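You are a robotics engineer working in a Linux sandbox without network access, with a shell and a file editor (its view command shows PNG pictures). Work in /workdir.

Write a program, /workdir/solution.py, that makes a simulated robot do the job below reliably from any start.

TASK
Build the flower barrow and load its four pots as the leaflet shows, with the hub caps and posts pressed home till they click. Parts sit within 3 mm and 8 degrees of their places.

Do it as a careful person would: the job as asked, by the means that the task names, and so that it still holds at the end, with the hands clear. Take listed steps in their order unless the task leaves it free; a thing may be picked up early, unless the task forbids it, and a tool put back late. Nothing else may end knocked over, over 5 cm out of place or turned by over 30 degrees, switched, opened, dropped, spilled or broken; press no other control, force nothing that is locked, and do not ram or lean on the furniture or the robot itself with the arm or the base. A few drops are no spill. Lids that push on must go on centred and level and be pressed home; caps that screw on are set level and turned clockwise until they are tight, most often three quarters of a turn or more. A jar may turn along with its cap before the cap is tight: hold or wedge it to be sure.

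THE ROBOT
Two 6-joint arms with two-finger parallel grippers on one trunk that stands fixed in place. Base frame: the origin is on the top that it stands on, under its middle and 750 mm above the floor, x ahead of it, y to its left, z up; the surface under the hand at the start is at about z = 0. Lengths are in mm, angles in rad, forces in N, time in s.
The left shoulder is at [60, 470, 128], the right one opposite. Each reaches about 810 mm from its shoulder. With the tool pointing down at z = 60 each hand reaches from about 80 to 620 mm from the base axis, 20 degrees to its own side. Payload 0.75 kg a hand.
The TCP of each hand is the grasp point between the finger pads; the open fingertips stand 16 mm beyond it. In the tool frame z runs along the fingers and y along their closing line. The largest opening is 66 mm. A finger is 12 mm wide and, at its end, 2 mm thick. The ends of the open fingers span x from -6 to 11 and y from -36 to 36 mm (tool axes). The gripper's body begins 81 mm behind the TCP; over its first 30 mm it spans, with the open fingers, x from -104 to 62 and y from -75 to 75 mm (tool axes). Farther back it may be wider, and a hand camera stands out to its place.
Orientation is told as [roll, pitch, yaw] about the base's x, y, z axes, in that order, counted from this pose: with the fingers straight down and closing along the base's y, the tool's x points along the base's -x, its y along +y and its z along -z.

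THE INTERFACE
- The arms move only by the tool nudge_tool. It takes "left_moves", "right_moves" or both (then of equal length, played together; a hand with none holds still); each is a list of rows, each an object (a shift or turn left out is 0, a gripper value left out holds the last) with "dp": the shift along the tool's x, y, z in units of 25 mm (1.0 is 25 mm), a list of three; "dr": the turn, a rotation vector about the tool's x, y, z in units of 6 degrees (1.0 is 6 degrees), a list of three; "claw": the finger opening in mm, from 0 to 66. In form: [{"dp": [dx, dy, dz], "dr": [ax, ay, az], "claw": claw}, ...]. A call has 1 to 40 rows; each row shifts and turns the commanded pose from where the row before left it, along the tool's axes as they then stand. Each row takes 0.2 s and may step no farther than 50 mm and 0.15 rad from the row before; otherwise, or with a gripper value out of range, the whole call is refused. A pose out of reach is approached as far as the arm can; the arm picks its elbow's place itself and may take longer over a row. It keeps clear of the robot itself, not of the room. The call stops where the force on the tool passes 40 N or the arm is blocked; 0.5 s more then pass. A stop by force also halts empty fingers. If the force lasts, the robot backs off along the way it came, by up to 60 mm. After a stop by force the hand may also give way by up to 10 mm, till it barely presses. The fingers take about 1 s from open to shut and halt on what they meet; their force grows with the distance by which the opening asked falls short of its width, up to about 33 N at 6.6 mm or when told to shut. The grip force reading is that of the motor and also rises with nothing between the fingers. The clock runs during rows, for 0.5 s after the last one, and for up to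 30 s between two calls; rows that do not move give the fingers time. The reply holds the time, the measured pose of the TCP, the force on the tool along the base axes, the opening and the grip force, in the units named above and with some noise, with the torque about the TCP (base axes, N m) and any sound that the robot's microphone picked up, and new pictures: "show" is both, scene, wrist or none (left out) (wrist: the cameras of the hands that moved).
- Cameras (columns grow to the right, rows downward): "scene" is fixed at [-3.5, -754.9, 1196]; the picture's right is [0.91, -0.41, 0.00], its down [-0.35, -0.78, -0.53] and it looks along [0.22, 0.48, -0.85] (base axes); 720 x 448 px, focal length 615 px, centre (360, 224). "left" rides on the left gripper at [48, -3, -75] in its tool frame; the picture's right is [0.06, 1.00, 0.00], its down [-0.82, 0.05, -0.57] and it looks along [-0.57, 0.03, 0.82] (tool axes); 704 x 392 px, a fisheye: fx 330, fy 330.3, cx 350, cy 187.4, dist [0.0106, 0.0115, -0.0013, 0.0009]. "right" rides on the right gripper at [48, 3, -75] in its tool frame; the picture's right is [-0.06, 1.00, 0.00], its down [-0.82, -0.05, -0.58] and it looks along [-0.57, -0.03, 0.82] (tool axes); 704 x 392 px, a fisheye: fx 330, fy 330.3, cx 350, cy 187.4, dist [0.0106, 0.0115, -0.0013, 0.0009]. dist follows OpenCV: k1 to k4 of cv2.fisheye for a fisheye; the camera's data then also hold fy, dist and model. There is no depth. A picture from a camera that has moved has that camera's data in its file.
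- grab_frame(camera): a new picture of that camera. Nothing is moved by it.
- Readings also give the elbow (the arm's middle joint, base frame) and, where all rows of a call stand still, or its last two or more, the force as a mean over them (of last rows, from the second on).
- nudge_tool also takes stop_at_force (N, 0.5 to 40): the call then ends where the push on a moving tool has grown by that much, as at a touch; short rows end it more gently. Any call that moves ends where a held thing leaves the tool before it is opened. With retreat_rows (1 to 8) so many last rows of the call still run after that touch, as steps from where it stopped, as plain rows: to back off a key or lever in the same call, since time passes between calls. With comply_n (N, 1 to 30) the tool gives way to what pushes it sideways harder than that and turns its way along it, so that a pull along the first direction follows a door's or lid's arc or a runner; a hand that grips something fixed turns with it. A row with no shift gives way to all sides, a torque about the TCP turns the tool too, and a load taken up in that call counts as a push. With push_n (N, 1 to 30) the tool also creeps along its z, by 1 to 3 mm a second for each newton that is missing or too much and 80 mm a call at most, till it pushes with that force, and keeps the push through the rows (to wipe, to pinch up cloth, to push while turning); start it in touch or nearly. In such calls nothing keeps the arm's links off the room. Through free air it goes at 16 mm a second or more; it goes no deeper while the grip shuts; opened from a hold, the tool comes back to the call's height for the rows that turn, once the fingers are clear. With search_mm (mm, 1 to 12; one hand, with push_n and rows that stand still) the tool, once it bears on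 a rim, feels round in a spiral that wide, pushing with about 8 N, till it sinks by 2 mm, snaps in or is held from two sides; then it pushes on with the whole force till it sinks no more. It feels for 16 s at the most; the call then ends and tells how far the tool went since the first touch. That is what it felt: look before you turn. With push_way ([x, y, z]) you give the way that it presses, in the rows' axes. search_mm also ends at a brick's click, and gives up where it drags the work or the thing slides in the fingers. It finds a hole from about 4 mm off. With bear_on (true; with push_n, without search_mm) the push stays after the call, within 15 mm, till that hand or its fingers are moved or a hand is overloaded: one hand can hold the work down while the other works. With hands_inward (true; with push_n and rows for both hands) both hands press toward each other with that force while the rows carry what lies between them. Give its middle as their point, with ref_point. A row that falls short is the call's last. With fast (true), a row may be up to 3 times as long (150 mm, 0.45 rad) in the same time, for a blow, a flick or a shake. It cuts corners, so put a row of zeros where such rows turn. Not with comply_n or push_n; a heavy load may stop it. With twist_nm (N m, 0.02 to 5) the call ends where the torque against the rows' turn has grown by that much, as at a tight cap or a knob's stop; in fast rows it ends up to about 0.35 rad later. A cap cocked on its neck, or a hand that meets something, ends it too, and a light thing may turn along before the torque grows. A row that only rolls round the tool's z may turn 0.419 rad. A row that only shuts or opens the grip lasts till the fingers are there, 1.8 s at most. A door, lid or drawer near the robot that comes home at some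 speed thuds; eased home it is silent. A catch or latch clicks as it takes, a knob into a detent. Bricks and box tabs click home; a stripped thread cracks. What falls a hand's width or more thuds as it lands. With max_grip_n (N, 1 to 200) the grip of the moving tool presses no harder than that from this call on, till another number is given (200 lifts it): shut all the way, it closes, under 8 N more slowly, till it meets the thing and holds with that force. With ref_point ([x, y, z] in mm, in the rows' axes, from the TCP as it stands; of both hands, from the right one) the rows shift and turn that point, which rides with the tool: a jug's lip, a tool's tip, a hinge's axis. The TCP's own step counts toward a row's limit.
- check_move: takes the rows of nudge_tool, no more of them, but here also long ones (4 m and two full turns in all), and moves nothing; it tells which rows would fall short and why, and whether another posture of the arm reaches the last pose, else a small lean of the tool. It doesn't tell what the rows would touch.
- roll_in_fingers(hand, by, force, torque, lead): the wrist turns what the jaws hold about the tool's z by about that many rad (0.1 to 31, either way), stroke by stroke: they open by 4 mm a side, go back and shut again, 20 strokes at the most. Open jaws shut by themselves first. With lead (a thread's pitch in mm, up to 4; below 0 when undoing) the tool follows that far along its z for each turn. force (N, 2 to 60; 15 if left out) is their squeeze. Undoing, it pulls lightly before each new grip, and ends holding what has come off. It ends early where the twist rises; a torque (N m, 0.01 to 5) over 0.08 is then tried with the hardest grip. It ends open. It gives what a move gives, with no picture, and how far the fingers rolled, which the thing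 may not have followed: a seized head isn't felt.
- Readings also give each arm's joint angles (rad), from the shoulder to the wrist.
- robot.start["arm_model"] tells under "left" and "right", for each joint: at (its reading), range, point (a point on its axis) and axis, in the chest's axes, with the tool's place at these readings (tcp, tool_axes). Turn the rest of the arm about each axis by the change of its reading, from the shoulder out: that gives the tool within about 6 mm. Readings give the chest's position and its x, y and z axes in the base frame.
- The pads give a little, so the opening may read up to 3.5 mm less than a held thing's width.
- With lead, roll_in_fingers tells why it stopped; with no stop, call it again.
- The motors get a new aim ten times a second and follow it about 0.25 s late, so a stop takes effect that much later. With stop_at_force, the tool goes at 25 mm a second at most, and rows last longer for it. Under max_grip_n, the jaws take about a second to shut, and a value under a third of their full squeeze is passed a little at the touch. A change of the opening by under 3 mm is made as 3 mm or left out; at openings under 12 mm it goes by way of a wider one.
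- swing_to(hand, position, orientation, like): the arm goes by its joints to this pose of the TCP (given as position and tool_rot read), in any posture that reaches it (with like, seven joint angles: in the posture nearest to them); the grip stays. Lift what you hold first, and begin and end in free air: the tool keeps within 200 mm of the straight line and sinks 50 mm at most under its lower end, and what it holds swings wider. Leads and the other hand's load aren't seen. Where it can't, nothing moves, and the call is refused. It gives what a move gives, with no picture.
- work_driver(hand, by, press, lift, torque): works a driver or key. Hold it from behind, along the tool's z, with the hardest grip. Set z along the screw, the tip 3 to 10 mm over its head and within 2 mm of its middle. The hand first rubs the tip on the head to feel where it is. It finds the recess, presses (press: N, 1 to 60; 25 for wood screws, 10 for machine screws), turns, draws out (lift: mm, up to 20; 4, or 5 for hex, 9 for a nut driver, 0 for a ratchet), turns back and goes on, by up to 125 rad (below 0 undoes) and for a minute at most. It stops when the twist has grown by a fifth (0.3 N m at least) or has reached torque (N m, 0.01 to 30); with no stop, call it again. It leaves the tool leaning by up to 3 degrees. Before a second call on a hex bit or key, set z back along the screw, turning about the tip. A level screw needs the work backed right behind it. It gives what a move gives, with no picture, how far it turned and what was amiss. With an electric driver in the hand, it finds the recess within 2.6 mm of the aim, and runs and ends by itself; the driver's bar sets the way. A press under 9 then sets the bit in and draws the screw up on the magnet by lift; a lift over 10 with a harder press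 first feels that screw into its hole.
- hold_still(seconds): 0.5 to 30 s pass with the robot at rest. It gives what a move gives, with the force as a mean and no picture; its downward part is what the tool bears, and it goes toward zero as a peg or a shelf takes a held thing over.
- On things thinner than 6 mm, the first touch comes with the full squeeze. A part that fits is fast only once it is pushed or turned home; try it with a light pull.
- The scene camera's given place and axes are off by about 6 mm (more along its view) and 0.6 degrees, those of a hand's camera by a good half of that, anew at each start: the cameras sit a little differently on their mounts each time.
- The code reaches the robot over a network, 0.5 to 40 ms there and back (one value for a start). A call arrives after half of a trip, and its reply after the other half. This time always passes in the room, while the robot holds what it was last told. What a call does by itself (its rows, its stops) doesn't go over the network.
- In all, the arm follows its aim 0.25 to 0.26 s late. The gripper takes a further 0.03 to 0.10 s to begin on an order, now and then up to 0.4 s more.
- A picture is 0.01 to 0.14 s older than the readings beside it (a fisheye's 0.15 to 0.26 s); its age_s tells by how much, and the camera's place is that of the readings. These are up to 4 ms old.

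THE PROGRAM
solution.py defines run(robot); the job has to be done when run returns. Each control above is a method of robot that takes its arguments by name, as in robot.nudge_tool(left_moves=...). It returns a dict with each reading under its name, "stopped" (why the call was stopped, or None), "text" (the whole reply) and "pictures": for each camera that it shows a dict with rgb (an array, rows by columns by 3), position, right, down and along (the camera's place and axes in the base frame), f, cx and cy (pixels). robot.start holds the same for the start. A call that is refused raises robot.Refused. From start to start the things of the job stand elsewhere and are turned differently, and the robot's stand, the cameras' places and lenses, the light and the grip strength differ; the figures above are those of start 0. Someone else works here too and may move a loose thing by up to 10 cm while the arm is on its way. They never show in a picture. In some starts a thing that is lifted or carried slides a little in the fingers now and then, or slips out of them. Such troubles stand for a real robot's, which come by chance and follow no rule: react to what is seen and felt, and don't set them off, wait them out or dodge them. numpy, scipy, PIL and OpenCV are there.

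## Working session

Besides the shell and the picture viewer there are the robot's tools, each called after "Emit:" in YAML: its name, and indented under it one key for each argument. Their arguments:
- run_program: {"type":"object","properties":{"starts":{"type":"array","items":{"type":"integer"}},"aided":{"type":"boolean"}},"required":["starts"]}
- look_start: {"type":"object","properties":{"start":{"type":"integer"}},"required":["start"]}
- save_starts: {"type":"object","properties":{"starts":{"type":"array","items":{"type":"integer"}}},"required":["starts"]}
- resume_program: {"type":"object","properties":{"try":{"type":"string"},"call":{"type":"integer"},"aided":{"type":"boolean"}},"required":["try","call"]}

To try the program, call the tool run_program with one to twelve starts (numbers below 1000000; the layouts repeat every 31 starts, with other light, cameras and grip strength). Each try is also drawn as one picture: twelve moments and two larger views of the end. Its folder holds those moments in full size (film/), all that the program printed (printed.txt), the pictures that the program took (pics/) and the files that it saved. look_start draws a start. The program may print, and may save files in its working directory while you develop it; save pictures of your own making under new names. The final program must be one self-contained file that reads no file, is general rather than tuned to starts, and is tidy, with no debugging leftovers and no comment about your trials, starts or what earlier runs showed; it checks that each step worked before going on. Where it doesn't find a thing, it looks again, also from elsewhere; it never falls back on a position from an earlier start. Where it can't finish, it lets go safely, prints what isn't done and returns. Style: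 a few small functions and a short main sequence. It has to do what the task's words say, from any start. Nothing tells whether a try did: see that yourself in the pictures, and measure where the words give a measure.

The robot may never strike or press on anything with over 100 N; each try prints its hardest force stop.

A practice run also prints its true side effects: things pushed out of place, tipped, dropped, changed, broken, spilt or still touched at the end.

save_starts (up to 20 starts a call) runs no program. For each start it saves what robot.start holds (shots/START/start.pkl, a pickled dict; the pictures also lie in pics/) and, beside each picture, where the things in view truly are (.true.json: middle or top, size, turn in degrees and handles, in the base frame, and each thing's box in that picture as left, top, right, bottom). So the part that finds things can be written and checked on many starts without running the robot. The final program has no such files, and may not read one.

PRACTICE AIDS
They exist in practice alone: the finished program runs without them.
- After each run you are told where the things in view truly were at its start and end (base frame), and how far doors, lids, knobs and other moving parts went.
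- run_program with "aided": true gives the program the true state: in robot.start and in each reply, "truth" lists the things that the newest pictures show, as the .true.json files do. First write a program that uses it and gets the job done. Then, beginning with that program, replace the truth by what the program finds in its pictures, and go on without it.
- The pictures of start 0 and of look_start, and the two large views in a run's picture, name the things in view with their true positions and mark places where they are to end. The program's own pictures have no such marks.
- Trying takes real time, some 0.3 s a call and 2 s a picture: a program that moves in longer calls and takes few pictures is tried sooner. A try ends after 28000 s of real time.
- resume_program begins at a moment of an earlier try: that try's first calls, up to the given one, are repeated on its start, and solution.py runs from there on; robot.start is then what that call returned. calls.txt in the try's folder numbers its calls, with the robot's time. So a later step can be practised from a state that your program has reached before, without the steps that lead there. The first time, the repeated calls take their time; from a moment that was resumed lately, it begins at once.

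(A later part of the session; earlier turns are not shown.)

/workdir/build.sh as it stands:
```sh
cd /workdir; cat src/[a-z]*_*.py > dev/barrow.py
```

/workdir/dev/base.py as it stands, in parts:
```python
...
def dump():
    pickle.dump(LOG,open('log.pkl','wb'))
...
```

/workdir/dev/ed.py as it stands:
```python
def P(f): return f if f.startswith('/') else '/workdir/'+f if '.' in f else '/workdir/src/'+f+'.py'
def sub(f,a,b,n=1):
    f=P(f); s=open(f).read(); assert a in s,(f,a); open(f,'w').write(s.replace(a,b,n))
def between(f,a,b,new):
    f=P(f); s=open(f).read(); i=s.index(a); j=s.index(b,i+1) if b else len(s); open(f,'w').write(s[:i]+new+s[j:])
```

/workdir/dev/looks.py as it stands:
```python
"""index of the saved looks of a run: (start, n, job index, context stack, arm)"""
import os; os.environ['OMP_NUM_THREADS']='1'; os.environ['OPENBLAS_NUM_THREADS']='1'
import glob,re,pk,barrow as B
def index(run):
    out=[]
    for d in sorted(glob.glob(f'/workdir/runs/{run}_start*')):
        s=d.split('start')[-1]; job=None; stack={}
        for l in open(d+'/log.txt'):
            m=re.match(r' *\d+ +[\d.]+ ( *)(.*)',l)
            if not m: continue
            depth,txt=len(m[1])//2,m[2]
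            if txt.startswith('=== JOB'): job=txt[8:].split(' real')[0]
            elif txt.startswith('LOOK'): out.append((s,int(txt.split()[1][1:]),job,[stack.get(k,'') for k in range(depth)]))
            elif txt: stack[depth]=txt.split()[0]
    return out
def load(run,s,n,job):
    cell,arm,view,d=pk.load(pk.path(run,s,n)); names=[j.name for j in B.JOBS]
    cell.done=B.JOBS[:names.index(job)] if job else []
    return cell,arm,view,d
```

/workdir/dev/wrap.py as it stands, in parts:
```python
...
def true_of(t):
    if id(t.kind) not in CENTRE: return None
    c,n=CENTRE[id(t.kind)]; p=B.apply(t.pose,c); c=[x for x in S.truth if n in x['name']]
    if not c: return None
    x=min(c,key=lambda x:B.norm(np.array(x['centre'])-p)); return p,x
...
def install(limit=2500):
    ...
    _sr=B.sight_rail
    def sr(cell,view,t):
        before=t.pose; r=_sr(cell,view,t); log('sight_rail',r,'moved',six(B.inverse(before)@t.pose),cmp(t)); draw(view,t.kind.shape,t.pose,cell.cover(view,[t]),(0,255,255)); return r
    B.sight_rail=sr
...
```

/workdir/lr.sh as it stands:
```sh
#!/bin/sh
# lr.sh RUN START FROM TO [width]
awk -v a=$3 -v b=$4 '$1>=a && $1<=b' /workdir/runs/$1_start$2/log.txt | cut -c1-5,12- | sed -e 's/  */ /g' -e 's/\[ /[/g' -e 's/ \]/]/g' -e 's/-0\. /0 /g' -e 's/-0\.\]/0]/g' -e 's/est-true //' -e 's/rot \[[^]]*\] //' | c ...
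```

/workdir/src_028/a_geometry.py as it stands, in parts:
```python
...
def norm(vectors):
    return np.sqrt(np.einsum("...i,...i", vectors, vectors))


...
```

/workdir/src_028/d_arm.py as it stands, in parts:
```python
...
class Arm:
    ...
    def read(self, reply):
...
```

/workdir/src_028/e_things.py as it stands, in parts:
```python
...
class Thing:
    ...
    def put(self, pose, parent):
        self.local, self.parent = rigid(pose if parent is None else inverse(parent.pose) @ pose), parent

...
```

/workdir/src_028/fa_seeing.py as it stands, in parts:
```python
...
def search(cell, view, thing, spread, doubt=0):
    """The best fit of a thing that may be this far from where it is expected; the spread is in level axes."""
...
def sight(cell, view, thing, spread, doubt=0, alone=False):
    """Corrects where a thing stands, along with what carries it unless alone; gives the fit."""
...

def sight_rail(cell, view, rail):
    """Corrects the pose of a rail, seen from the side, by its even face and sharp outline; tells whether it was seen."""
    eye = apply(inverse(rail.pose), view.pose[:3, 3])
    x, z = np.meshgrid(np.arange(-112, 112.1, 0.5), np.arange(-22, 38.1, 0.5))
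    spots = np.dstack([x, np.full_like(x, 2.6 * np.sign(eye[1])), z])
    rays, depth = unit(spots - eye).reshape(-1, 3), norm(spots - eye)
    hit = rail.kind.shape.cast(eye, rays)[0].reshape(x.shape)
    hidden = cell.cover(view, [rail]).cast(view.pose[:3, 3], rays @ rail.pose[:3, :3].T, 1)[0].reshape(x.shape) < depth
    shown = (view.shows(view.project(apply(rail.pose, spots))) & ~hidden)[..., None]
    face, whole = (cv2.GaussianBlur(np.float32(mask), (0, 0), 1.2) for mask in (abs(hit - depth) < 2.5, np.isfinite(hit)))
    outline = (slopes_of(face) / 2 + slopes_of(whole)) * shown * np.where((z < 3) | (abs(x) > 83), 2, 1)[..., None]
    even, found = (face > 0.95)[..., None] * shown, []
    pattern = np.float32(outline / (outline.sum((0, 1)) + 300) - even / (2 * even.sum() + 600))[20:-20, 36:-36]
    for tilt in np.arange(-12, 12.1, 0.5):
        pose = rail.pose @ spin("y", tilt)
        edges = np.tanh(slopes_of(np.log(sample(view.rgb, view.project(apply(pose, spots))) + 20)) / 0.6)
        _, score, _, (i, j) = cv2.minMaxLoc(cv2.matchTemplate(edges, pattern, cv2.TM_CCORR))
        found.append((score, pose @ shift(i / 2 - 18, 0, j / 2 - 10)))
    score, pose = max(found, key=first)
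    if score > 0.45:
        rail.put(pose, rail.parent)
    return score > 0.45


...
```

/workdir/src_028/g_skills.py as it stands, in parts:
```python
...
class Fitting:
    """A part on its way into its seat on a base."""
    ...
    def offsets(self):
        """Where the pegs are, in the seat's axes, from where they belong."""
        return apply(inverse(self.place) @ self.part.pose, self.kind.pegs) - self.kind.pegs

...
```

```bash
cd /workdir; sed -n 125,135p src/fa_seeing.py | cut -c1-170; sed -n '125,$p' src/fa_seeing.py | sed -n 11,22p | cut -c1-170; cat src/fb_finding.py | cut -c1-170
```

```text
    shown = (view.shows(view.project(apply(rail.pose, spots))) & ~hidden)[..., None]
    face, whole = (cv2.GaussianBlur(np.float32(mask), (0, 0), 1.2) for mask in (abs(hit - depth) < 2.5, np.isfinite(hit)))
    outline = (slopes_of(face) / 2 + slopes_of(whole)) * shown * np.where((z < 3) | (abs(x) > 83), 2, 1)[..., None]
    even, found = (face > 0.95)[..., None] * shown, []
    pattern = np.float32(outline / (outline.sum((0, 1)) + 300) - even / (2 * even.sum() + 600))[20:-20, 36:-36]
    for tilt in np.arange(-12, 12.1, 0.5):
        pose = rail.pose @ spin("y", tilt)
        edges = np.tanh(slopes_of(np.log(sample(view.rgb, view.project(apply(pose, spots))) + 20)) / 0.6)
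        _, score, _, (i, j) = cv2.minMaxLoc(cv2.matchTemplate(edges, pattern, cv2.TM_CCORR))
        found.append((score, pose @ shift(i / 2 - 18, 0, j / 2 - 10)))
    score, pose = max(found, key=first)
    score, pose = max(found, key=first)
    if score > 0.45:
        rail.put(pose, rail.parent)
    return score > 0.45


def solve_offsets(cell, sightings):
    """Finds the joint offsets, and the body's place, that best explain how the body was seen; gives the misfit."""
    body = cell["body"]

    def place(x):
        return shift(x[12], x[13]) @ body.pose @ turn("z", x[14] / 100)
# ---------------------------------------------------------------- finding

def on_table(x, y):
    """Whether a thing may lie here."""
    reach = np.hypot(x - 60, abs(y) - 470)
    return (abs(x - 285) < 345) & (abs(y + 75) < 515) & (reach > 80) & (reach < 675) & (np.hypot(x, y) > 30)


TABLE = np.array([(x, y, 10.0) for x in range(-30, 620, 30) for y in range(-560, 440, 30)
                  if 105 < hypot(x - 60, abs(y) - 470) < 640 and hypot(x, y) > 55])

FLOORS = {"block": (85, 100, 20), "body": (120, 40, 54)}


def leaflet_portrait(dice):
    """Points on the leaflet's white face, on its drawings and on the table before it; by colour."""
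    def face(y, up):
        return np.c_[135 / 297 * up, y, 265 / 297 * up]

    across, up = dice.uniform((-210, 0), (210, 1), (150, 2)).T
    drawings = np.repeat([(100, 48), (-93, 50), (155, 128), (52, 128), (-45, 128), (-150, 128)], 10, axis=0)
    return {PRINT: face(across, 297 * up ** 1.5), WOOD: np.c_[-4 - 25 * up, across, 0 * up][:50],
            INK: face(*(drawings + dice.normal(0, 6, drawings.shape)).T)}


def portrait(things, rest, dice):
    """Points on top of these things, with the first at rest, and on the table round them; by colour."""
    shape = Shape()
    for thing in things:
        shape.include(thing.kind.shape, rest @ inverse(things[0].pose) @ thing.pose)
    balls, eye = shape.balls, 5000 * Z
    spots = dice.uniform((balls[:, :3] - balls[:, 3:]).min(0) - 8, (balls[:, :3] + balls[:, 3:]).max(0) + 8, (9000, 3))
    rays = unit(spots * [1, 1, 0] - eye)
    (depth, colours), (wider, _), margin = shape.cast(eye, rays), shape.cast(eye, rays, 2), 5 + balls[:, 3].max() / 20
    around = shape.cast(eye, rays, margin)[0] + margin
    colours[np.isinf(wider) & np.isfinite(around)] = WOOD
    points = eye + rays * np.where(colours == WOOD, around, depth)[:, None]
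    return {colour: dice.choice(points[colours == colour], 4 + int((colours == colour).sum() ** 0.5)) for colour in set(colours) - {0, PLAIN}}


def expected(cell, view, without):
    """Maps of how far a view's sight is free of what is known, and of that thing's colour."""
    height, width = view.rgb.shape[:2]
    pixels = np.dstack(np.meshgrid(np.arange(1.5, width, 4), np.arange(1.5, height, 4))).reshape(-1, 2)
    depth, known = cell.cover(view, without).cast(view.pose[:3, 3], view.rays(pixels), 1.5)
    depth = np.minimum(depth, 2000) * view.shows(pixels, 6)
    return [cv2.resize(np.float32(m).reshape(height // 4, -1), (width, height), interpolation=cv2.INTER_NEAREST) for m in (depth, known)]


def evidence(cell, view, things, colours):
    """For each colour a map of where it shows unexplained, of where it could, and of how far the sight is free."""
    depth, known = expected(cell, view, things)
    maps = {}
    for colour in colours:
        tint = view.tints[PALE if colour == WOOD and WHITE not in colours and PRINT not in colours else colour]
        tint = cv2.dilate(tint, np.ones((3, 3))) / np.float32(255)
        telling = np.maximum(tint * (colour in (MOSS, PINK, PURPLE, GREEN, BLUE)), 1 - view.tints[DARK] / np.float32(255))
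        telling *= (known == 0) if colour == WOOD else (known != colour) & (known != PRINT)
        maps[colour] = cv2.merge([telling * (2 * tint - 1), telling, depth])
    return maps


def placed(places, points):
    """The points, for each (x, y, heading)."""
    c, s = np.cos(places[:, 2:]), np.sin(places[:, 2:])
    x, y, z = points.T
    return np.dstack([places[:, :1] + c * x - s * y, places[:, 1:2] + s * x + c * y, 0 * c + z])


def likeness(views, maps, looks, places):
    """How well the pictures bear out a portrait at each of these places, from -1 to 1."""
    scores = []
    for colour, points in looks.items():
        points, total = placed(places, points), 0
        for view, its_maps in zip(views, maps):
            read = sample(its_maps[colour], view.project(points))
            total += (read[..., :2] * (read[..., 2:] > norm(points - view.pose[:3, 3])[..., None] - 3)).mean(1) / len(views)
        scores.append(1.3 * total[:, 0] / (total[:, 1] + 0.3))
    return np.where(on_table(*places.T[:2]), 0.75 * np.average(scores, 0, [len(points) for points in looks.values()]) + 0.25 * np.min(scores, 0), -1)


def seeds(views, maps, looks, dice):
    """Places (x, y, heading) that put a point of a portrait on a pixel of its colour."""
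    places = [np.zeros((1, 3))]
    for (view, its_maps), colour in product(zip(views, maps), set(looks) - {WOOD, PALE}):
        pixels = np.argwhere((its_maps[colour][..., 0] > 0.3) & (its_maps[colour][..., 2] > 150))[:, ::-1]
        pixels = dice.permutation(pixels)[:6000]
        points, rays, eye = dice.choice(looks[colour], len(pixels)), view.rays(pixels), view.pose[:3, 3]
        spots = eye + rays * ((points[:, 2] - eye[2]) / np.minimum(rays[:, 2], -0.01))[:, None]
        angles = dice.uniform(-pi, pi, len(pixels))
        middles = spots[:, :2] @ [1, 1j] - points[:, :2] @ [1, 1j] * np.exp(1j * angles)
        found = np.c_[middles.real, middles.imag, angles]
        places.append(found[on_table(middles.real, middles.imag)][:1200 // len(views)])
    return np.vstack(places)


def likely_places(views, maps, looks, dice):
    """The few places, best first, where a portrait suits the pictures: (likeness, pose)."""
    size = max(norm(points[:, :2]).max() for points in looks.values())
    places = seeds(views, maps, looks, dice)
    for jitter in np.array([0.2, 0.12, 0.08, 0.05, 0.03, 0.02, 0.01, 0]) * (size + 15):
        scores, best = likeness(views, maps, looks, places), []
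        left = np.argsort(-scores)[:400]
        while len(left) and len(best) < 6 + jitter * 150 / (size + 15):
            best.append(left[0])
            gaps = places[left] - places[left[0]]
            left = left[norm(gaps[:, :2]) + size * abs(np.sin(gaps[:, 2] / 2)) > max(8, jitter)]
        places, scores = places[best], scores[best]
        steps = dice.standard_t(2, (len(best), 500 // len(best), 3)) * [jitter, jitter, jitter / size] / 2
        steps[:, 1, 2], steps[:, :2, :2], steps[:, 0, 2] = pi, 0, 0
        found, places = places, (places[:, None] + steps).reshape(-1, 3)
    return [(score, shift(x, y) @ turn("z", angle)) for score, (x, y, angle) in zip(scores, found)]


def coloured_places(cell, view, thing, rest):
    """The few places, best first, where a view has the colours of a thing at this rest: (likeness, pose)."""
    group = [thing] + [t for t in cell.riders(thing) if t is not thing and not t.lost]
    looks = portrait(group, rest, cell.dice)
    return likely_places([view], [evidence(cell, view, group, looks)], looks, cell.dice)[:3]


def ridged_places(cell, view, post, rest):
    """The same for a lying post, which has the table's colour but shows as a light bar between two shadows."""
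    x, y = np.meshgrid(*[np.arange(-420, 420, 1.5)] * 2)
    spots, found = np.dstack([x, y, 0 * x]) + [*view.pose[:2, 3], rest[2, 3]], []
    pixels = view.project(spots)
    free = view.shows(pixels) & (sample(expected(cell, view, [post])[0], pixels) > norm(spots - view.pose[:3, 3]) + 1)
    wooden = sample(cv2.add(view.tints[PALE], view.tints[TAN]), pixels) / 255 * free * on_table(*spots.T[:2]).T * (spots[..., 1] > -500)
    image = np.float32(np.dstack([np.log(sample(view.rgb, pixels).sum(2) + 60), wooden]))
    for angle in range(0, 180, 3):
        light, wooden = cv2.split(cv2.warpAffine(image, cv2.getRotationMatrix2D((280, 280), angle, 1), x.shape))
        light = cv2.blur(light, (9, 1))
        shade = cv2.erode(light, np.ones((3, 1)))
        ridge = np.tanh((cv2.blur(light, (1, 3)) - np.maximum(np.roll(shade, 6, 0), np.roll(shade, -6, 0))).clip(0) / 0.15) * wooden
        onward = cv2.blur(cv2.dilate(ridge, np.ones((3, 1))), (21, 1))
        _, score, _, (i, j) = cv2.minMaxLoc(cv2.blur(ridge, (69, 1)) - 0.3 * (np.roll(onward, 52, 1) + np.roll(onward, -52, 1)))
        found.append((score - 0.15, shift(*view.pose[:2, 3]) @ spin("z", angle) @ shift(x[j, i], y[j, i]) @ spin("z", 90)))
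    return [way for way in found if way is max((other for other in found if apart(way[1], other[1]) < 40), key=first)]


def floor_under(cell, place):
    """The height of what a small thing would lie on here."""
    tops = [top for name, (*half, top) in FLOORS.items() if (abs(apply(inverse(cell[name].pose), place[:3, 3])[:2]) < half).all()]
    return max(tops, default=0)


def guesses(cell, view, thing):
    """Where a lost thing may be, by this view: (likeness, carrier, pose on it). At first all things stand upright."""
    found, known = [(0.8, *home) for home in thing.homes], [parent.pose @ local for parent, local in thing.homes]
    kind, fallen = thing.kind, cell.ready and thing.name not in FLOORS
    floors = [0] + [top for *_, top in FLOORS.values()] * (fallen and kind is not AWNING)
    fixtures = Room([t for t in cell.things if fallen and t.kind in (LEAFLET, FOOT, STAND)])
    for rest, floor in product(kind.rests + kind.falls if fallen else kind.rests[:1], floors):
        odds, rest = (1 if rest is kind.rests[0] else 0.8) * (0.8 if floor else 1), shift(z=floor) @ rest
        for score, place in (ridged_places if kind is POST else coloured_places)(cell, view, thing, rest):
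            new = all(apart(place @ rest, pose) > 15 for pose in known) and all(apart(place @ rest, pose) > kind.size for pose in thing.decoys)
            if score > 0.25 and new and floor in (0, floor_under(cell, place)) and fixtures.gap_to(thing, place @ rest) > -4:
                found += [(score * odds, None, place @ s @ rest) for s in (EITHER_WAY if kind is BODY else UPRIGHT)]
    return found


def leeway(cell, thing):
    """How far a fit may move a thing that is sought."""
    return SEATED if thing.parent else LYING if cell.ready else ROUGH


def detect(cell, views, thing, within=2000):
    """Puts a thing where its colours and edges suit these views best; gives the share of its edges that are seen there."""
    best, last = (0.2, 0, thing.parent, thing.local), thing.pose
    for view in views:
        for score, thing.parent, thing.local in guesses(cell, view, thing):
            if apart(thing.pose, last) < within:
                fit = search(cell, view, thing, leeway(cell, thing))
                thing.put(fit.pose, thing.parent)
                merit = score * fit.quality * fit.count ** 0.1 * (fit.count >= 14)
                best = max(best, (merit, fit.quality, thing.parent, thing.local), key=first)
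    _, quality, thing.parent, thing.local = best
    return quality


def still_there(cell, view, thing):
    """Tells whether a thing is plainly seen about where it was last."""
    fit = search(cell, view, thing, leeway(cell, thing))
    if fit.quality > 0.72 and fit.count > 50:
        thing.put(fit.pose, thing.parent)
        return True
    return False


def postures(thing):
    """The other ways in which a loose thing may lie at its place."""
    points, kind = apply(thing.pose, thing.kind.shape.points), thing.kind
    middle = apply(thing.pose, (0, 0, (kind.balls[:, 2].min() + kind.balls[:, 2].max()) / 2))
    place = shift(*middle[:2], points[:, 2].min()) @ turn("z", heading(thing.pose))
    return [place @ s @ rest for s, rest in product(ROUND[::3] if kind.size < 60 else EITHER_WAY, kind.rests + kind.falls)]


def borne_out(cell, views, thing, pose):
    """Fits a loose thing, from this pose, to each view in turn; gives (balance of its edges, their share seen, pose)."""
    fits, thing.local = [], pose
    for view in views:
        fits.append(sight(cell, view, thing, LYING, 8 * (thing.kind.size > 60)))
    return sum(fit.balance for fit in fits), np.median([fit.quality for fit in fits]), thing.local


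def leaning(cell, views, thing):
    """The pose at which the lines of sight to a thing, fitted freely in each view, cross."""
    fits, points = [(view, search(cell, view, thing, ASKEW, 20)) for view in views], thing.kind.balls[::3, :3]

    def misfit(six):
        moved = apply(thing.pose @ twist(six), points)
        errors = [(view.project(moved) - view.project(apply(fit.pose, points))).ravel() * fit.quality ** 3 for view, fit in fits]
        return np.concatenate(errors + [six / 10])

    return thing.pose @ twist(least_squares(misfit, np.zeros(6), loss="soft_l1").x)


def examine(cell, thing):
    """Finds out how a loose thing lies, by close looks from several sides; gives the share of its edges seen in them."""
    near = (135 + thing.kind.size / 3, 190 + thing.kind.size / 2)
    ways = [unit(s[:3, 0] + 2 * Z) for s in ROUND[::6]] if thing.kind is POST else [s[:3, 0] for s in ROUND[:12:3]]
    views = [look_at(cell, [thing], cell.free_arms, near, way).look() for way in ways]
    best = max((borne_out(cell, views, thing, pose) for pose in [thing.pose] + postures(thing)), key=first)
    if thing.kind.size > 55 and thing.name not in FLOORS:
        thing.local = best[2]
        balance, *askew = borne_out(cell, views, thing, leaning(cell, views, thing))
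        best = max(best, (balance - 15 - abs(balance) / 5, *askew), key=first)
    _, quality, thing.local = best
    return quality


def confirm(cell, thing):
    """Takes closer looks at what seems to be a thing; gives the share of its edges seen in them."""
    try:
        quality = detect(cell, [look_at(cell, [thing], cell.free_arms, (190, 330)).look()], thing, 100 + thing.kind.size / 2)
        return examine(cell, thing) if quality and cell.ready and thing.parent is None else quality
    except NoWay:
        return 0


def find_leaflet(cell, views, leaflet):
    looks = leaflet_portrait(cell.dice)
    score, place = likely_places(views, [evidence(cell, view, [leaflet], looks) for view in views], looks, cell.dice)[0]
    if score > 0.14:
        leaflet.local, leaflet.lost = place, False


def find(cell, views, thing):
    """Seeks a lost thing in these views and, in doubt, takes a closer look."""
    last = thing.parent, thing.local
    thing.lost = not still_there(cell, views[-1], thing)
    if thing.lost:
        quality, seemed, enough = detect(cell, views, thing), thing.pose, 0.6 if thing.kind is POST else 0.5
        fallen = cell.ready and thing.parent is None
        thing.tumbled |= fallen and quality > 0
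        if quality and (fallen or quality < 0.72):
            quality = confirm(cell, thing)
            if fallen and quality < enough:
                thing.decoys.append(seemed)
        thing.lost = quality < enough
    if thing.lost and cell.ready:
        thing.parent, thing.local = last


def in_sight(view, cover):
    """How well a view shows each spot of the table, from 0 to 1."""
    eye = view.pose[:3, 3]
    depth, rays = norm(TABLE - eye), unit(TABLE - eye)
    shown = view.shows(view.project(TABLE), 22) & (cover.cast(eye, rays, 5)[0] > depth)
    return shown * np.clip((-rays[:, 2] - 0.55) / 0.15, 0, 1) * np.clip((660 - depth) / 100, 0, 1)


def look_round(cell, odds):
    """Takes a picture of those spots of the table that have the best odds."""
    ways = []
    for arm in cell.free_arms:
        scenery = cell.scenery().include(arm.mate.hand_shape(arm.mate.joints))
        for tool in viewpoints(cell, arm, cell.dice.choice(TABLE, 250, p=odds / odds.sum()), (300, 450), (-35, 20)):
            ways.append((odds @ in_sight(*imagined(arm, tool, scenery)) / (1 + norm(arm.backward(tool) - arm.joints) / 20), arm, tool))
    if not ways:
        raise Trouble("no hand can get a look at the table")
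    _, arm, tool = max(ways, key=first)
    cell.travel(arm, tool)
    return arm.look()


def survey(cell, things, least=1):
    """Looks over the table, first around where these things were, till all of them are found."""
    odds, views = 0.01 + sum(np.exp(-norm(TABLE - thing.pose[:3, 3]) / 50) for thing in things), []
    for thing in things:
        thing.lost, thing.decoys = True, []
    while any(thing.lost for thing in things):
        if len(views) == 16:
            raise Trouble(f"the {next(thing.name for thing in things if thing.lost)} can't be found")
        views.append(look_round(cell, odds))
        odds = odds * (1 - 0.9 * in_sight(views[-1], cell.cover(views[-1])))
        for thing in things * (len(views) >= least):
            if thing.lost and thing.kind is LEAFLET:
                find_leaflet(cell, views, thing)
            elif thing.lost:
                find(cell, views if len(views) == least else views[-1:], thing)
```

```bash
cd /workdir; ./lr.sh 027 128 479 560 130 | grep -v -E "relax|claw|look_at|LOOK|move |withdraw| look$|offsets \[.*mateF" | head -75
```

```text
 479 find body
 479 search body q 0.63 n 197 moved [-0.6 -0.7 0. 0. 0. 0.4] [[-3.8 -1.2 1.] yaw -0.7 tilt 0.7/0]
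 479 detect body q 0.00 [234. -16.1 0.8] on [[-3.3 -0.6 1.] yaw -1.1 tilt 0.7/0]
 479 -> LOST [234. -16.1 0.8] [[-3.3 -0.6 1.] yaw -1.1 tilt 0.7/0]
 481 find body
 481 search body q 0.76 n 411 moved [-1.1 -0.4 0. 0. 0. 0.6] [[-4.4 -0.8 1.] yaw -0.5 tilt 0.7/0]
 481 -> found [232.9 -16.4 0.7] [[-4.4 -0.8 1.] yaw -0.5 tilt 0.7/0]
 481 === JOB rail 1 real 1231s cpu 43s
 481 do_job rail 1
 481 home
 484 search body q 0.73 n 460 moved [0.1 0.1 -0.2 -0.5 0.1 -0.2] [[-4.2 -0.5 0.7] yaw -0.7 tilt 0.6/0]
 484 sight_rail True moved [0.9 0 2. 0. -1.5 0.] [[-4. -0.1 3.6] yaw 0.5 tilt 1.3/0]
 484 -> home True offsets [0 0 0.] [0. 0 0.]
 484 press_posts
 484 === JOB rail 2 real 1239s cpu 44s
 484 do_job rail 2
 485 take_hold left rail 2 [53.5 0. 29.] 6
 487 search block q 0.98 n 61 moved [0. 0.4 0.6 0 0. -0.1] [[-2.6 -0.9 0.6] yaw -0.2 tilt 0.0/0]
 487 search rail 2 q 0.67 n 108 moved [0. -0.4 0.1 0. 0 0.3] [[-2.9 -0.7 0.9] yaw 0.0 tilt 0.0/0]
 493 approach
 495 sight_load rail 2 q 0.53 n 62 moved [0. 0.3 0. 0.5 0 -0.1] [[-3.7 -0.7 0.8] yaw -0.7 tilt 0.9/1]
 495 search body q 0.72 n 59 moved [0.4 -1.1 -0.1 0.5 -0.2 0.2] [[-3.6 -1.9 0] yaw -0.5 tilt 0.6/0]
 495 witness
 497 search body q 0.66 n 278 moved [1.2 0.3 -0.5 -1. -0.6 -0.4] [[-2.7 -1.3 -0.3] yaw -1.0 tilt 0.9/0]
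 497 sight_rail True moved [0.5 0 -1. 0 0 0.] [[-3.3 -1.3 0.] yaw -0.8 tilt 0.9/1]
 497 -> witness True offsets [0.1 1. 47.1] [0.1 1.6 48.]
 498 -> approach None offsets [0.1 0.7 46.8] [0.1 1.3 47.7]
 498 peck
 502 sight_load rail 2 q 0.59 n 67 moved [0 -0.2 0 -0.8 0 0.] [[-2.8 -0.7 -0.3] yaw -0.6 tilt 0.6/0]
 502 search body q 0.60 n 61 moved [-0.1 -0.2 0.3 0. 0 0.1] [[-3.7 -2.1 0.3] yaw -0.5 tilt 0.6/0]
 502 search body q 0.60 n 61 moved [-0.5 0.9 0.4 0 0. -0.4] [[-4.2 -1.3 0.7] yaw -0.8 tilt 0.5/0]
 502 -> look None offsets [0. -1.4 11.5] [0. -1.8 11.7]
 508 sight_load rail 2 q 0.53 n 63 moved [0 0 0 -0.1 0 0.] [[-3.4 -0.7 -0.8] yaw -0.7 tilt 0.8/1]
 508 search body q 0.57 n 54 moved [0.2 -0.8 -0.4 0.1 0 0.8] [[-4. -1.8 0.3] yaw -0.0 tilt 0.6/0]
 508 search body q 0.61 n 59 moved [0.1 0 -0.1 0. 0 0.] [[-3.9 -1.8 0.2] yaw 0.0 tilt 0.7/0]
 508 -> look None offsets [0.6 0.7 0.6] [0.6 2.3 0.5]
 508 -> peck True offsets [0.6 0.7 0.6] [0.6 2.3 0.5]
 508 push_home False
 509 PUSH l 4 moved [-0.5 0.7 -1.6] F [0.2 0.9 13.3]
 510 sight_load rail 2 q 0.54 n 60 moved [0. -0.5 0. -1.4 0. 0] [[-2.9 -1.5 -0.5] yaw -0.6 tilt 0.4/2]
 510 search body q 0.65 n 62 moved [-0.4 0.6 -0.4 0.1 -0.1 0.5] [[-4.3 -2. -0.1] yaw 0.6 tilt 0.7/0]
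 510 search body q 0.67 n 64 moved [0.1 0. -0.1 0. 0 0] [[-4.3 -2. -0.2] yaw 0.5 tilt 0.8/0]
 510 -> look None offsets [0.8 -0.5 -0.8] [0.8 2.1 -0.7]
 510 -> push_home None offsets [0.8 -0.5 -0.8] [0.8 2.1 -0.7]
 515 home left
 517 search body q 0.65 n 324 moved [1. 1.5 -0.2 -0.4 0.2 -0.7] [[-3.2 -0.6 -0.5] yaw -0.2 tilt 0.3/0]
 517 sight_rail True moved [0.3 0 5.5 0 3. 0.] [[-0.7 0.3 4.6] yaw -1.3 tilt 2.9/0]
 519 search body q 0.73 n 420 moved [-0.5 -0.9 0.5 -0.3 -0.1 0.2] [[-3.7 -1.3 0.] yaw 0.0 tilt 0.2/0]
 519 sight_rail True moved [-1.4 0. -3.1 0 -2. 0] [[-3.3 -0.3 1.9] yaw -1.1 tilt 1.4/0]
 521 search body q 0.74 n 362 moved [0.3 -0.1 -0.3 -0.3 -0.2 0.1] [[-3.6 -1.2 -0.2] yaw 0.2 tilt 0.5/0]
 521 sight_rail True moved [1. 0. 0 0. 0 0] [[-2.3 -0.1 1.5] yaw -1.0 tilt 1.5/0]
 521 -> home False offsets [0.4 -0.7 0.7] [0.4 1.9 2.9]
 521 TROUBLE the rail 2 isn't home
 521 recover
 527 survey body,rail 2
 529 find body
 529 search body q 0.61 n 357 moved [0.9 0.1 0 0 0. -0.5] [[-2.6 -1.3 -0.2] yaw -0.3 tilt 0.5/0]
 529 detect body q 0.59 [234.4 -16.1 0] on [[-2.6 -1.1 0] yaw -0.2 tilt 0.0/0]
 531 detect body q 0.00 [234.4 -16.1 0] on [[-2.6 -1.1 0] yaw -0.2 tilt 0.0/0]
 531 -> LOST [233.6 -16.4 -0.3] [[-3.6 -1.2 -0.2] yaw 0.2 tilt 0.5/0]
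 531 find rail 2
 531 search rail 2 q 0.49 n 179 moved [0.1 0.2 -0.2 -0.2 2.2 1.2] [[-1.9 0.1 1.3] yaw 0.2 tilt 3.2/0]
 531 detect rail 2 q 0.47 [233.1 15.4 52.4] on body [[-2.9 -1.5 -1.4] yaw -0.9 tilt 0.7/0]
 533 detect rail 2 q 0.55 [233.2 15.5 54.] on body [[-2.9 -1.2 0.2] yaw -0.1 tilt 2.2/0]
 533 -> found [233.2 15.5 54.] [[-2.9 -1.2 0.2] yaw -0.1 tilt 2.2/0]
 535 find body
 535 search body q 0.67 n 330 moved [-0.4 0.4 0 0 0. -0.4] [[-4. -1. -0.2] yaw -0.2 tilt 0.5/0]
 535 detect body q 0.00 [233.6 -16.4 -0.3] on [[-3.6 -1.2 -0.2] yaw 0.2 tilt 0.5/0]
 535 -> LOST [233.6 -16.4 -0.3] [[-3.6 -1.2 -0.2] yaw 0.2 tilt 0.5/0]
 537 find body
 537 search body q 0.71 n 284 moved [0.2 -0.8 0 0 0. -0.5] [[-3.4 -2.1 -0.2] yaw -0.4 tilt 0.5/0]
 537 detect body q 0.00 [233.6 -16.4 -0.3] on [[-3.6 -1.2 -0.2] yaw 0.2 tilt 0.5/0]
 537 -> LOST [233.6 -16.4 -0.3] [[-3.6 -1.2 -0.2] yaw 0.2 tilt 0.5/0]
 539 find body
 539 search body q 0.81 n 168 moved [-2.1 0.5 0. 0 0. -0.7] [[-5.7 -0.9 -0.2] yaw -0.5 tilt 0.5/0]
```

```bash
cd /workdir/dev; cat > t42.py <<'E'
import glob,re,numpy as np,collections
rows=[]
for d in sorted(glob.glob('/workdir/runs/02[3-7]_start*')):
    L=open(d+'/log.txt').read().split('\n'); job=None
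    for i,l in enumerate(L[:-1]):
        if '=== JOB' in l: job=l.split('JOB ')[1].split(' real')[0]
        m=re.search(r' find (.*)$',l); n=re.search(r'search (.*?) q ([\d.]+) n (\d+).*est-true \[(.*?)\] yaw (\S+)',L[i+1])
        if m and n and job:
            e=np.array(n[4].split(),float); rows.append((n[1].split()[0] if 'pot' not in n[1] else 'pot',float(n[2]),int(n[3]),np.linalg.norm(e),abs(float(n[5])),job,d[-12:],l.split()[0]))
for k in ('body','awning','rail','pot','wheel','post','sign','cap'):
    R=[r for r in rows if r[0]==k]; ok=lambda r:r[3]<11 and (r[4]<5 or k not in('body','awning','rail','sign'))
    print(k,len(R),'right:',sum(map(ok,R)),'missed now:',sorted((r[1],r[2]) for r in R if ok(r) and not(r[1]>.72 and r[2]>50))[::-1][::max(1,len(R)//60)][:40])
    print('   wrong best:',sorted(((r[1],r[2],round(r[3]),round(r[4])) for r in R if not ok(r)),reverse=True)[:8])
E
python t42.py | cut -c1-620
cat > t43.py <<'E'
import looks,pk,wrap,barrow as B,numpy as np,sys,pickle
out=[]
for run in sys.argv[2].split(','):
  for s,n,job,stack in looks.index(run):
    if job and job.startswith('rail') and 'home' in stack:
        try: cell,arm,view,d=looks.load(run,s,n,job)
        except Exception as e: continue
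        J=next(j for j in B.JOBS if j.name==job); F=B.Fitting(cell,J); part=F.part
        before=F.offsets(); part.put(F.place,F.base); r=wrap.true_of(part)
        if r is None: continue
        g=B.sight(cell,view,F.base,B.LOOSE,10).good; seen=g and B.sight_rail(cell,view,part)
        out.append((run,s,n,job,g,seen,F.offsets(),r[1]['centre'][2],r[1].get('tilt',0),B.norm(r[0][:2]-r[1]['centre'][:2])))
pickle.dump(out,open(sys.argv[1],'wb'))
E
(timeout 400 python t43.py /tmp/r1.pkl 023,024,026 & timeout 400 python t43.py /tmp/r2.pkl 025,027; wait) 2>&1 | tail -5; python - <<'E'
import pickle,numpy as np
np.set_printoptions(precision=1,suppress=True,linewidth=220)
o=pickle.load(open('/tmp/r1.pkl','rb'))+pickle.load(open('/tmp/r2.pkl','rb'))
g=[r for r in o if r[7]<62.8 and r[9]<12]; b=[r for r in o if r not in g] if 0 else [r for r in o if not(r[7]<62.8 and r[9]<12)]
print(len(g),len(b),'unseen',sum(not r[5] for r in g))
m=np.array([abs(r[6]).max(0) for r in g if r[5]]); print('pct',np.percentile(m,[50,80,90,95,99],axis=0).T)
z=np.array([r[6][:,2].max() for r in g if r[5]]); print('zmax',np.percentile(z,[5,50,80,90,95,99]))
for r in b: print(r[:4],r[4:6],r[6].ravel(),'z',r[7],'tilt',r[8],'d %.0f'%r[9])
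E
```

```text
159 12 unseen 2
pct [[ 0.5  7.4  8.9 16.4 17.8]
 [ 0.   0.   0.   0.   0. ]
 [ 2.3  3.6  4.6  5.7  8.2]]
zmax [0.1 2.1 3.6 4.2 5.6 7.6]
('026', '112', 177, 'rail 2') (np.True_, True) [2.5 0.  9.4 2.6 0.  4.8] z 70.0 tilt 0 d 34
('026', '112', 178, 'rail 2') (np.True_, True) [-9.  -0.   8.5 -8.9 -0.   5.1] z 70.0 tilt 0 d 34
('026', '112', 179, 'rail 2') (np.True_, True) [-14.5  -0.   10.4 -14.5  -0.    8.1] z 70.0 tilt 0 d 34
('026', '112', 188, 'rail 2') (np.True_, True) [-14.    0.    9.1 -14.    0.   11.4] z 70.0 tilt 0 d 33
('026', '112', 189, 'rail 2') (np.True_, True) [-15.5   0.    7.7 -15.4   0.   11.1] z 70.0 tilt 0 d 35
('026', '112', 190, 'rail 2') (np.True_, True) [-13.    0.    9.5 -13.    0.   10.7] z 70.0 tilt 0 d 34
('026', '112', 202, 'rail 2') (np.True_, True) [-18.   -0.    6.9 -18.   -0.    5.8] z 70.0 tilt 0 d 34
('026', '112', 203, 'rail 2') (np.True_, True) [-11.5   0.    9.1 -11.5   0.   11.3] z 70.0 tilt 0 d 34
('026', '112', 204, 'rail 2') (np.True_, True) [-18.   -0.    6.9 -18.   -0.    5.8] z 70.0 tilt 0 d 34
('027', '125', 98, 'rail 2') (np.True_, True) [ 0.8 -0.  17.7  1.9 -0.   0.7] z 67.0 tilt 3 d 1
('027', '125', 99, 'rail 2') (np.True_, True) [-0.6 -0.  11.  -0.2 -0.   1.9] z 67.0 tilt 3 d 1
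('027', '125', 100, 'rail 2') (np.True_, True) [-1.4  0.  15.2 -0.7  0.   1.6] z 67.0 tilt 3 d 2Traceback (most recent call last):
  File "/workdir/dev/t42.py", line 6, in <module>
    if '=== JOB' in l: job=l.split('JOB ')[1].split(' real')[0]
                           ~~~~~~~~~~~~~~~^^^
IndexError: list index out of range
```

```bash
cd /workdir/dev; sed -i "s/if '=== JOB' in l: job/if '=== JOB ' in l: job/" t42.py; python t42.py | cut -c1-620; cat > e2.py <<'E'
from ed import *
sub('fa_seeing','def sight_rail(cell, view, rail):','def sight_rail(cell, view, rail, span=18):')
sub('fa_seeing','[20:-20, 36:-36]','[20:-20, 2 * span:-2 * span]')
sub('fa_seeing','i / 2 - 18','i / 2 - span')
E
python e2.py; cd ..; sh build.sh; cd dev; sed -i 's/def sr(cell,view,t):/def sr(cell,view,t,*a):/; s/r=_sr(cell,view,t);/r=_sr(cell,view,t,*a);/' wrap.py; sed -i 's/B.sight_rail(cell,view,part)/B.sight_rail(cell,view,part,3)/' t43.py; cat > t44.py <<'E'
import pickle,numpy as np
np.set_printoptions(precision=1,suppress=True,linewidth=220)
o=pickle.load(open('/tmp/r1.pkl','rb'))+pickle.load(open('/tmp/r2.pkl','rb'))
ok=lambda r:r[7]<62.8 and r[9]<12
g=[r for r in o if ok(r)]; b=[r for r in o if not ok(r)]
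print(len(g),len(b),'unseen',sum(not r[5] for r in g))
m=np.array([abs(r[6]).max(0) for r in g if r[5]]); print('pct',np.percentile(m,[50,80,90,95,99],axis=0).T)
z=np.array([r[6][:,2].max() for r in g if r[5]]); print('zmax',np.percentile(z,[5,50,80,90,95,99]))
for r in b: print(r[1:3],r[5],r[6].ravel(),'z',r[7],'tilt',r[8],'d %.0f'%r[9])
E
(timeout 400 python t43.py /tmp/r1.pkl 023,024,026 & timeout 400 python t43.py /tmp/r2.pkl 025,027; wait) 2>&1 | tail -5; python t44.py
```

```text
body 864 right: 655 missed now: [(1.0, 21), (0.72, 388), (0.72, 79), (0.7, 411), (0.7, 199), (0.69, 204), (0.68, 344), (0.67, 372), (0.66, 394), (0.65, 371), (0.64, 234), (0.62, 197), (0.61, 158), (0.6, 175), (0.57, 336), (0.56, 231), (0.54, 323), (0.51, 255), (0.46, 236), (0.42, 290), (0.4, 156), (0.36, 176), (0.24, 14), (0.0, 0), (0.0, 0)]
   wrong best: [(0.79, 55, 11, 0), (0.77, 353, 40, 179), (0.73, 375, 40, 180), (0.69, 368, 40, 179), (0.57, 39, 29, 1), (0.57, 8, 19, 4), (0.51, 49, 10, 6), (0.39, 48, 25, 0)]
awning 343 right: 18 missed now: [(0.73, 40), (0.51, 143), (0.26, 145)]
   wrong best: [(0.99, 135, 217, 39), (0.98, 133, 236, 39), (0.95, 19, 136, 17), (0.79, 446, 36, 1), (0.73, 22, 68, 7), (0.69, 142, 327, 84), (0.69, 11, 44, 5), (0.67, 82, 234, 39)]
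rail 204 right: 26 missed now: [(0.66, 158), (0.63, 79), (0.59, 178), (0.56, 213), (0.53, 172), (0.49, 175), (0.47, 192), (0.42, 79)]
   wrong best: [(0.76, 136, 267, 64), (0.75, 6, 329, 63), (0.75, 6, 168, 12), (0.7, 14, 348, 88), (0.69, 9, 19, 12), (0.67, 68, 317, 62), (0.67, 20, 351, 86), (0.66, 79, 24, 4)]
pot 7 right: 0 missed now: []
   wrong best: [(0.32, 19, 105, 60), (0.27, 20, 117, 22), (0.18, 11, 78, 14), (0.11, 8, 61, 26), (0.02, 1, 65, 87), (0.0, 0, 61, 10), (0.0, 0, 61, 10)]
wheel 25 right: 7 missed now: [(0.71, 67), (0.66, 57), (0.62, 18), (0.59, 67), (0.43, 31), (0.4, 14)]
   wrong best: [(0.66, 52, 34, 58), (0.6, 18, 35, 16), (0.6, 9, 15, 4), (0.49, 38, 35, 79), (0.38, 51, 35, 33), (0.09, 11, 41, 10), (0.0, 0, 128, 0), (0.0, 0, 94, 2)]
post 161 right: 20 missed now: [(0.93, 13), (0.72, 21), (0.66, 61), (0.61, 57), (0.6, 57), (0.56, 53), (0.55, 34), (0.47, 23), (0.0, 0), (0.0, 0)]
   wrong best: [(1.0, 34, 73, 0), (1.0, 24, 172, 48), (0.95, 39, 89, 87), (0.94, 15, 168, 46), (0.92, 33, 102, 49), (0.86, 43, 104, 69), (0.85, 85, 11, 1), (0.79, 38, 102, 65)]
sign 49 right: 18 missed now: [(0.96, 44), (0.91, 48), (0.8, 45), (0.69, 34), (0.64, 14), (0.63, 47), (0.19, 14), (0.0, 0), (0.0, 0), (0.0, 0), (0.0, 0), (0.0, 0)]
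   wrong best: [(1.0, 8, 59, 2), (0.87, 41, 11, 0), (0.67, 10, 57, 0), (0.65, 45, 13, 2), (0.6, 9, 67, 2), (0.54, 35, 14, 0), (0.51, 19, 14, 0), (0.47, 18, 56, 32)]
cap 194 right: 62 missed now: [(0.96, 43), (0.93, 41), (0.92, 33), (0.9, 18), (0.87, 39), (0.85, 35), (0.83, 29), (0.79, 34), (0.76, 29), (0.74, 32), (0.7, 32), (0.68, 13), (0.65, 26), (0.62, 31), (0.6, 27), (0.46, 13), (0.0, 0), (0.0, 0), (0.0, 0), (0.0, 0), (0.0, 0)]
   wrong best: [(1.0, 8, 23, 6), (0.8, 8, 280, 31), (0.79, 19, 25, 38), (0.79, 11, 279, 30), (0.78, 21, 25, 1), (0.74, 23, 24, 0), (0.64, 7, 370, 62), (0.62, 10, 22, 6)]
159 12 unseen 2
pct [[ 0.5  1.   2.1  2.8  3.1]
 [ 0.   0.   0.   0.   0. ]
 [ 3.   4.1  5.7  6.5 20.4]]
zmax [ 0.1  2.6  4.1  5.7  6.2 20.2]
('112', 177) True [2.5 0.  9.4 2.6 0.  4.8] z 70.0 tilt 0 d 34
('112', 178) True [ 3.  -0.   8.8  3.  -0.   5.4] z 70.0 tilt 0 d 34
('112', 179) True [-3.  -0.  10.6 -3.  -0.   8.3] z 70.0 tilt 0 d 34
('112', 188) True [ 2.   0.  10.7  2.   0.   8.4] z 70.0 tilt 0 d 33
('112', 189) True [-2.  -0.   7.9 -1.9  0.  11.3] z 70.0 tilt 0 d 35
('112', 190) True [ 3.   0.   6.6  3.1  0.  11.2] z 70.0 tilt 0 d 34
('112', 202) True [ 2.9 -0.   4.   3.  -0.   9.7] z 70.0 tilt 0 d 34
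('112', 203) True [-0.5  0.   8.3 -0.4  0.  11.7] z 70.0 tilt 0 d 34
('112', 204) True [3.  0.  5.7 3.  0.  9.1] z 70.0 tilt 0 d 34
('125', 98) True [ 0.8 -0.  17.7  1.9 -0.   0.7] z 67.0 tilt 3 d 1
('125', 99) True [-0.6 -0.  11.  -0.2 -0.   1.9] z 67.0 tilt 3 d 1
('125', 100) True [-1.4  0.  15.2 -0.7  0.   1.6] z 67.0 tilt 3 d 2
```

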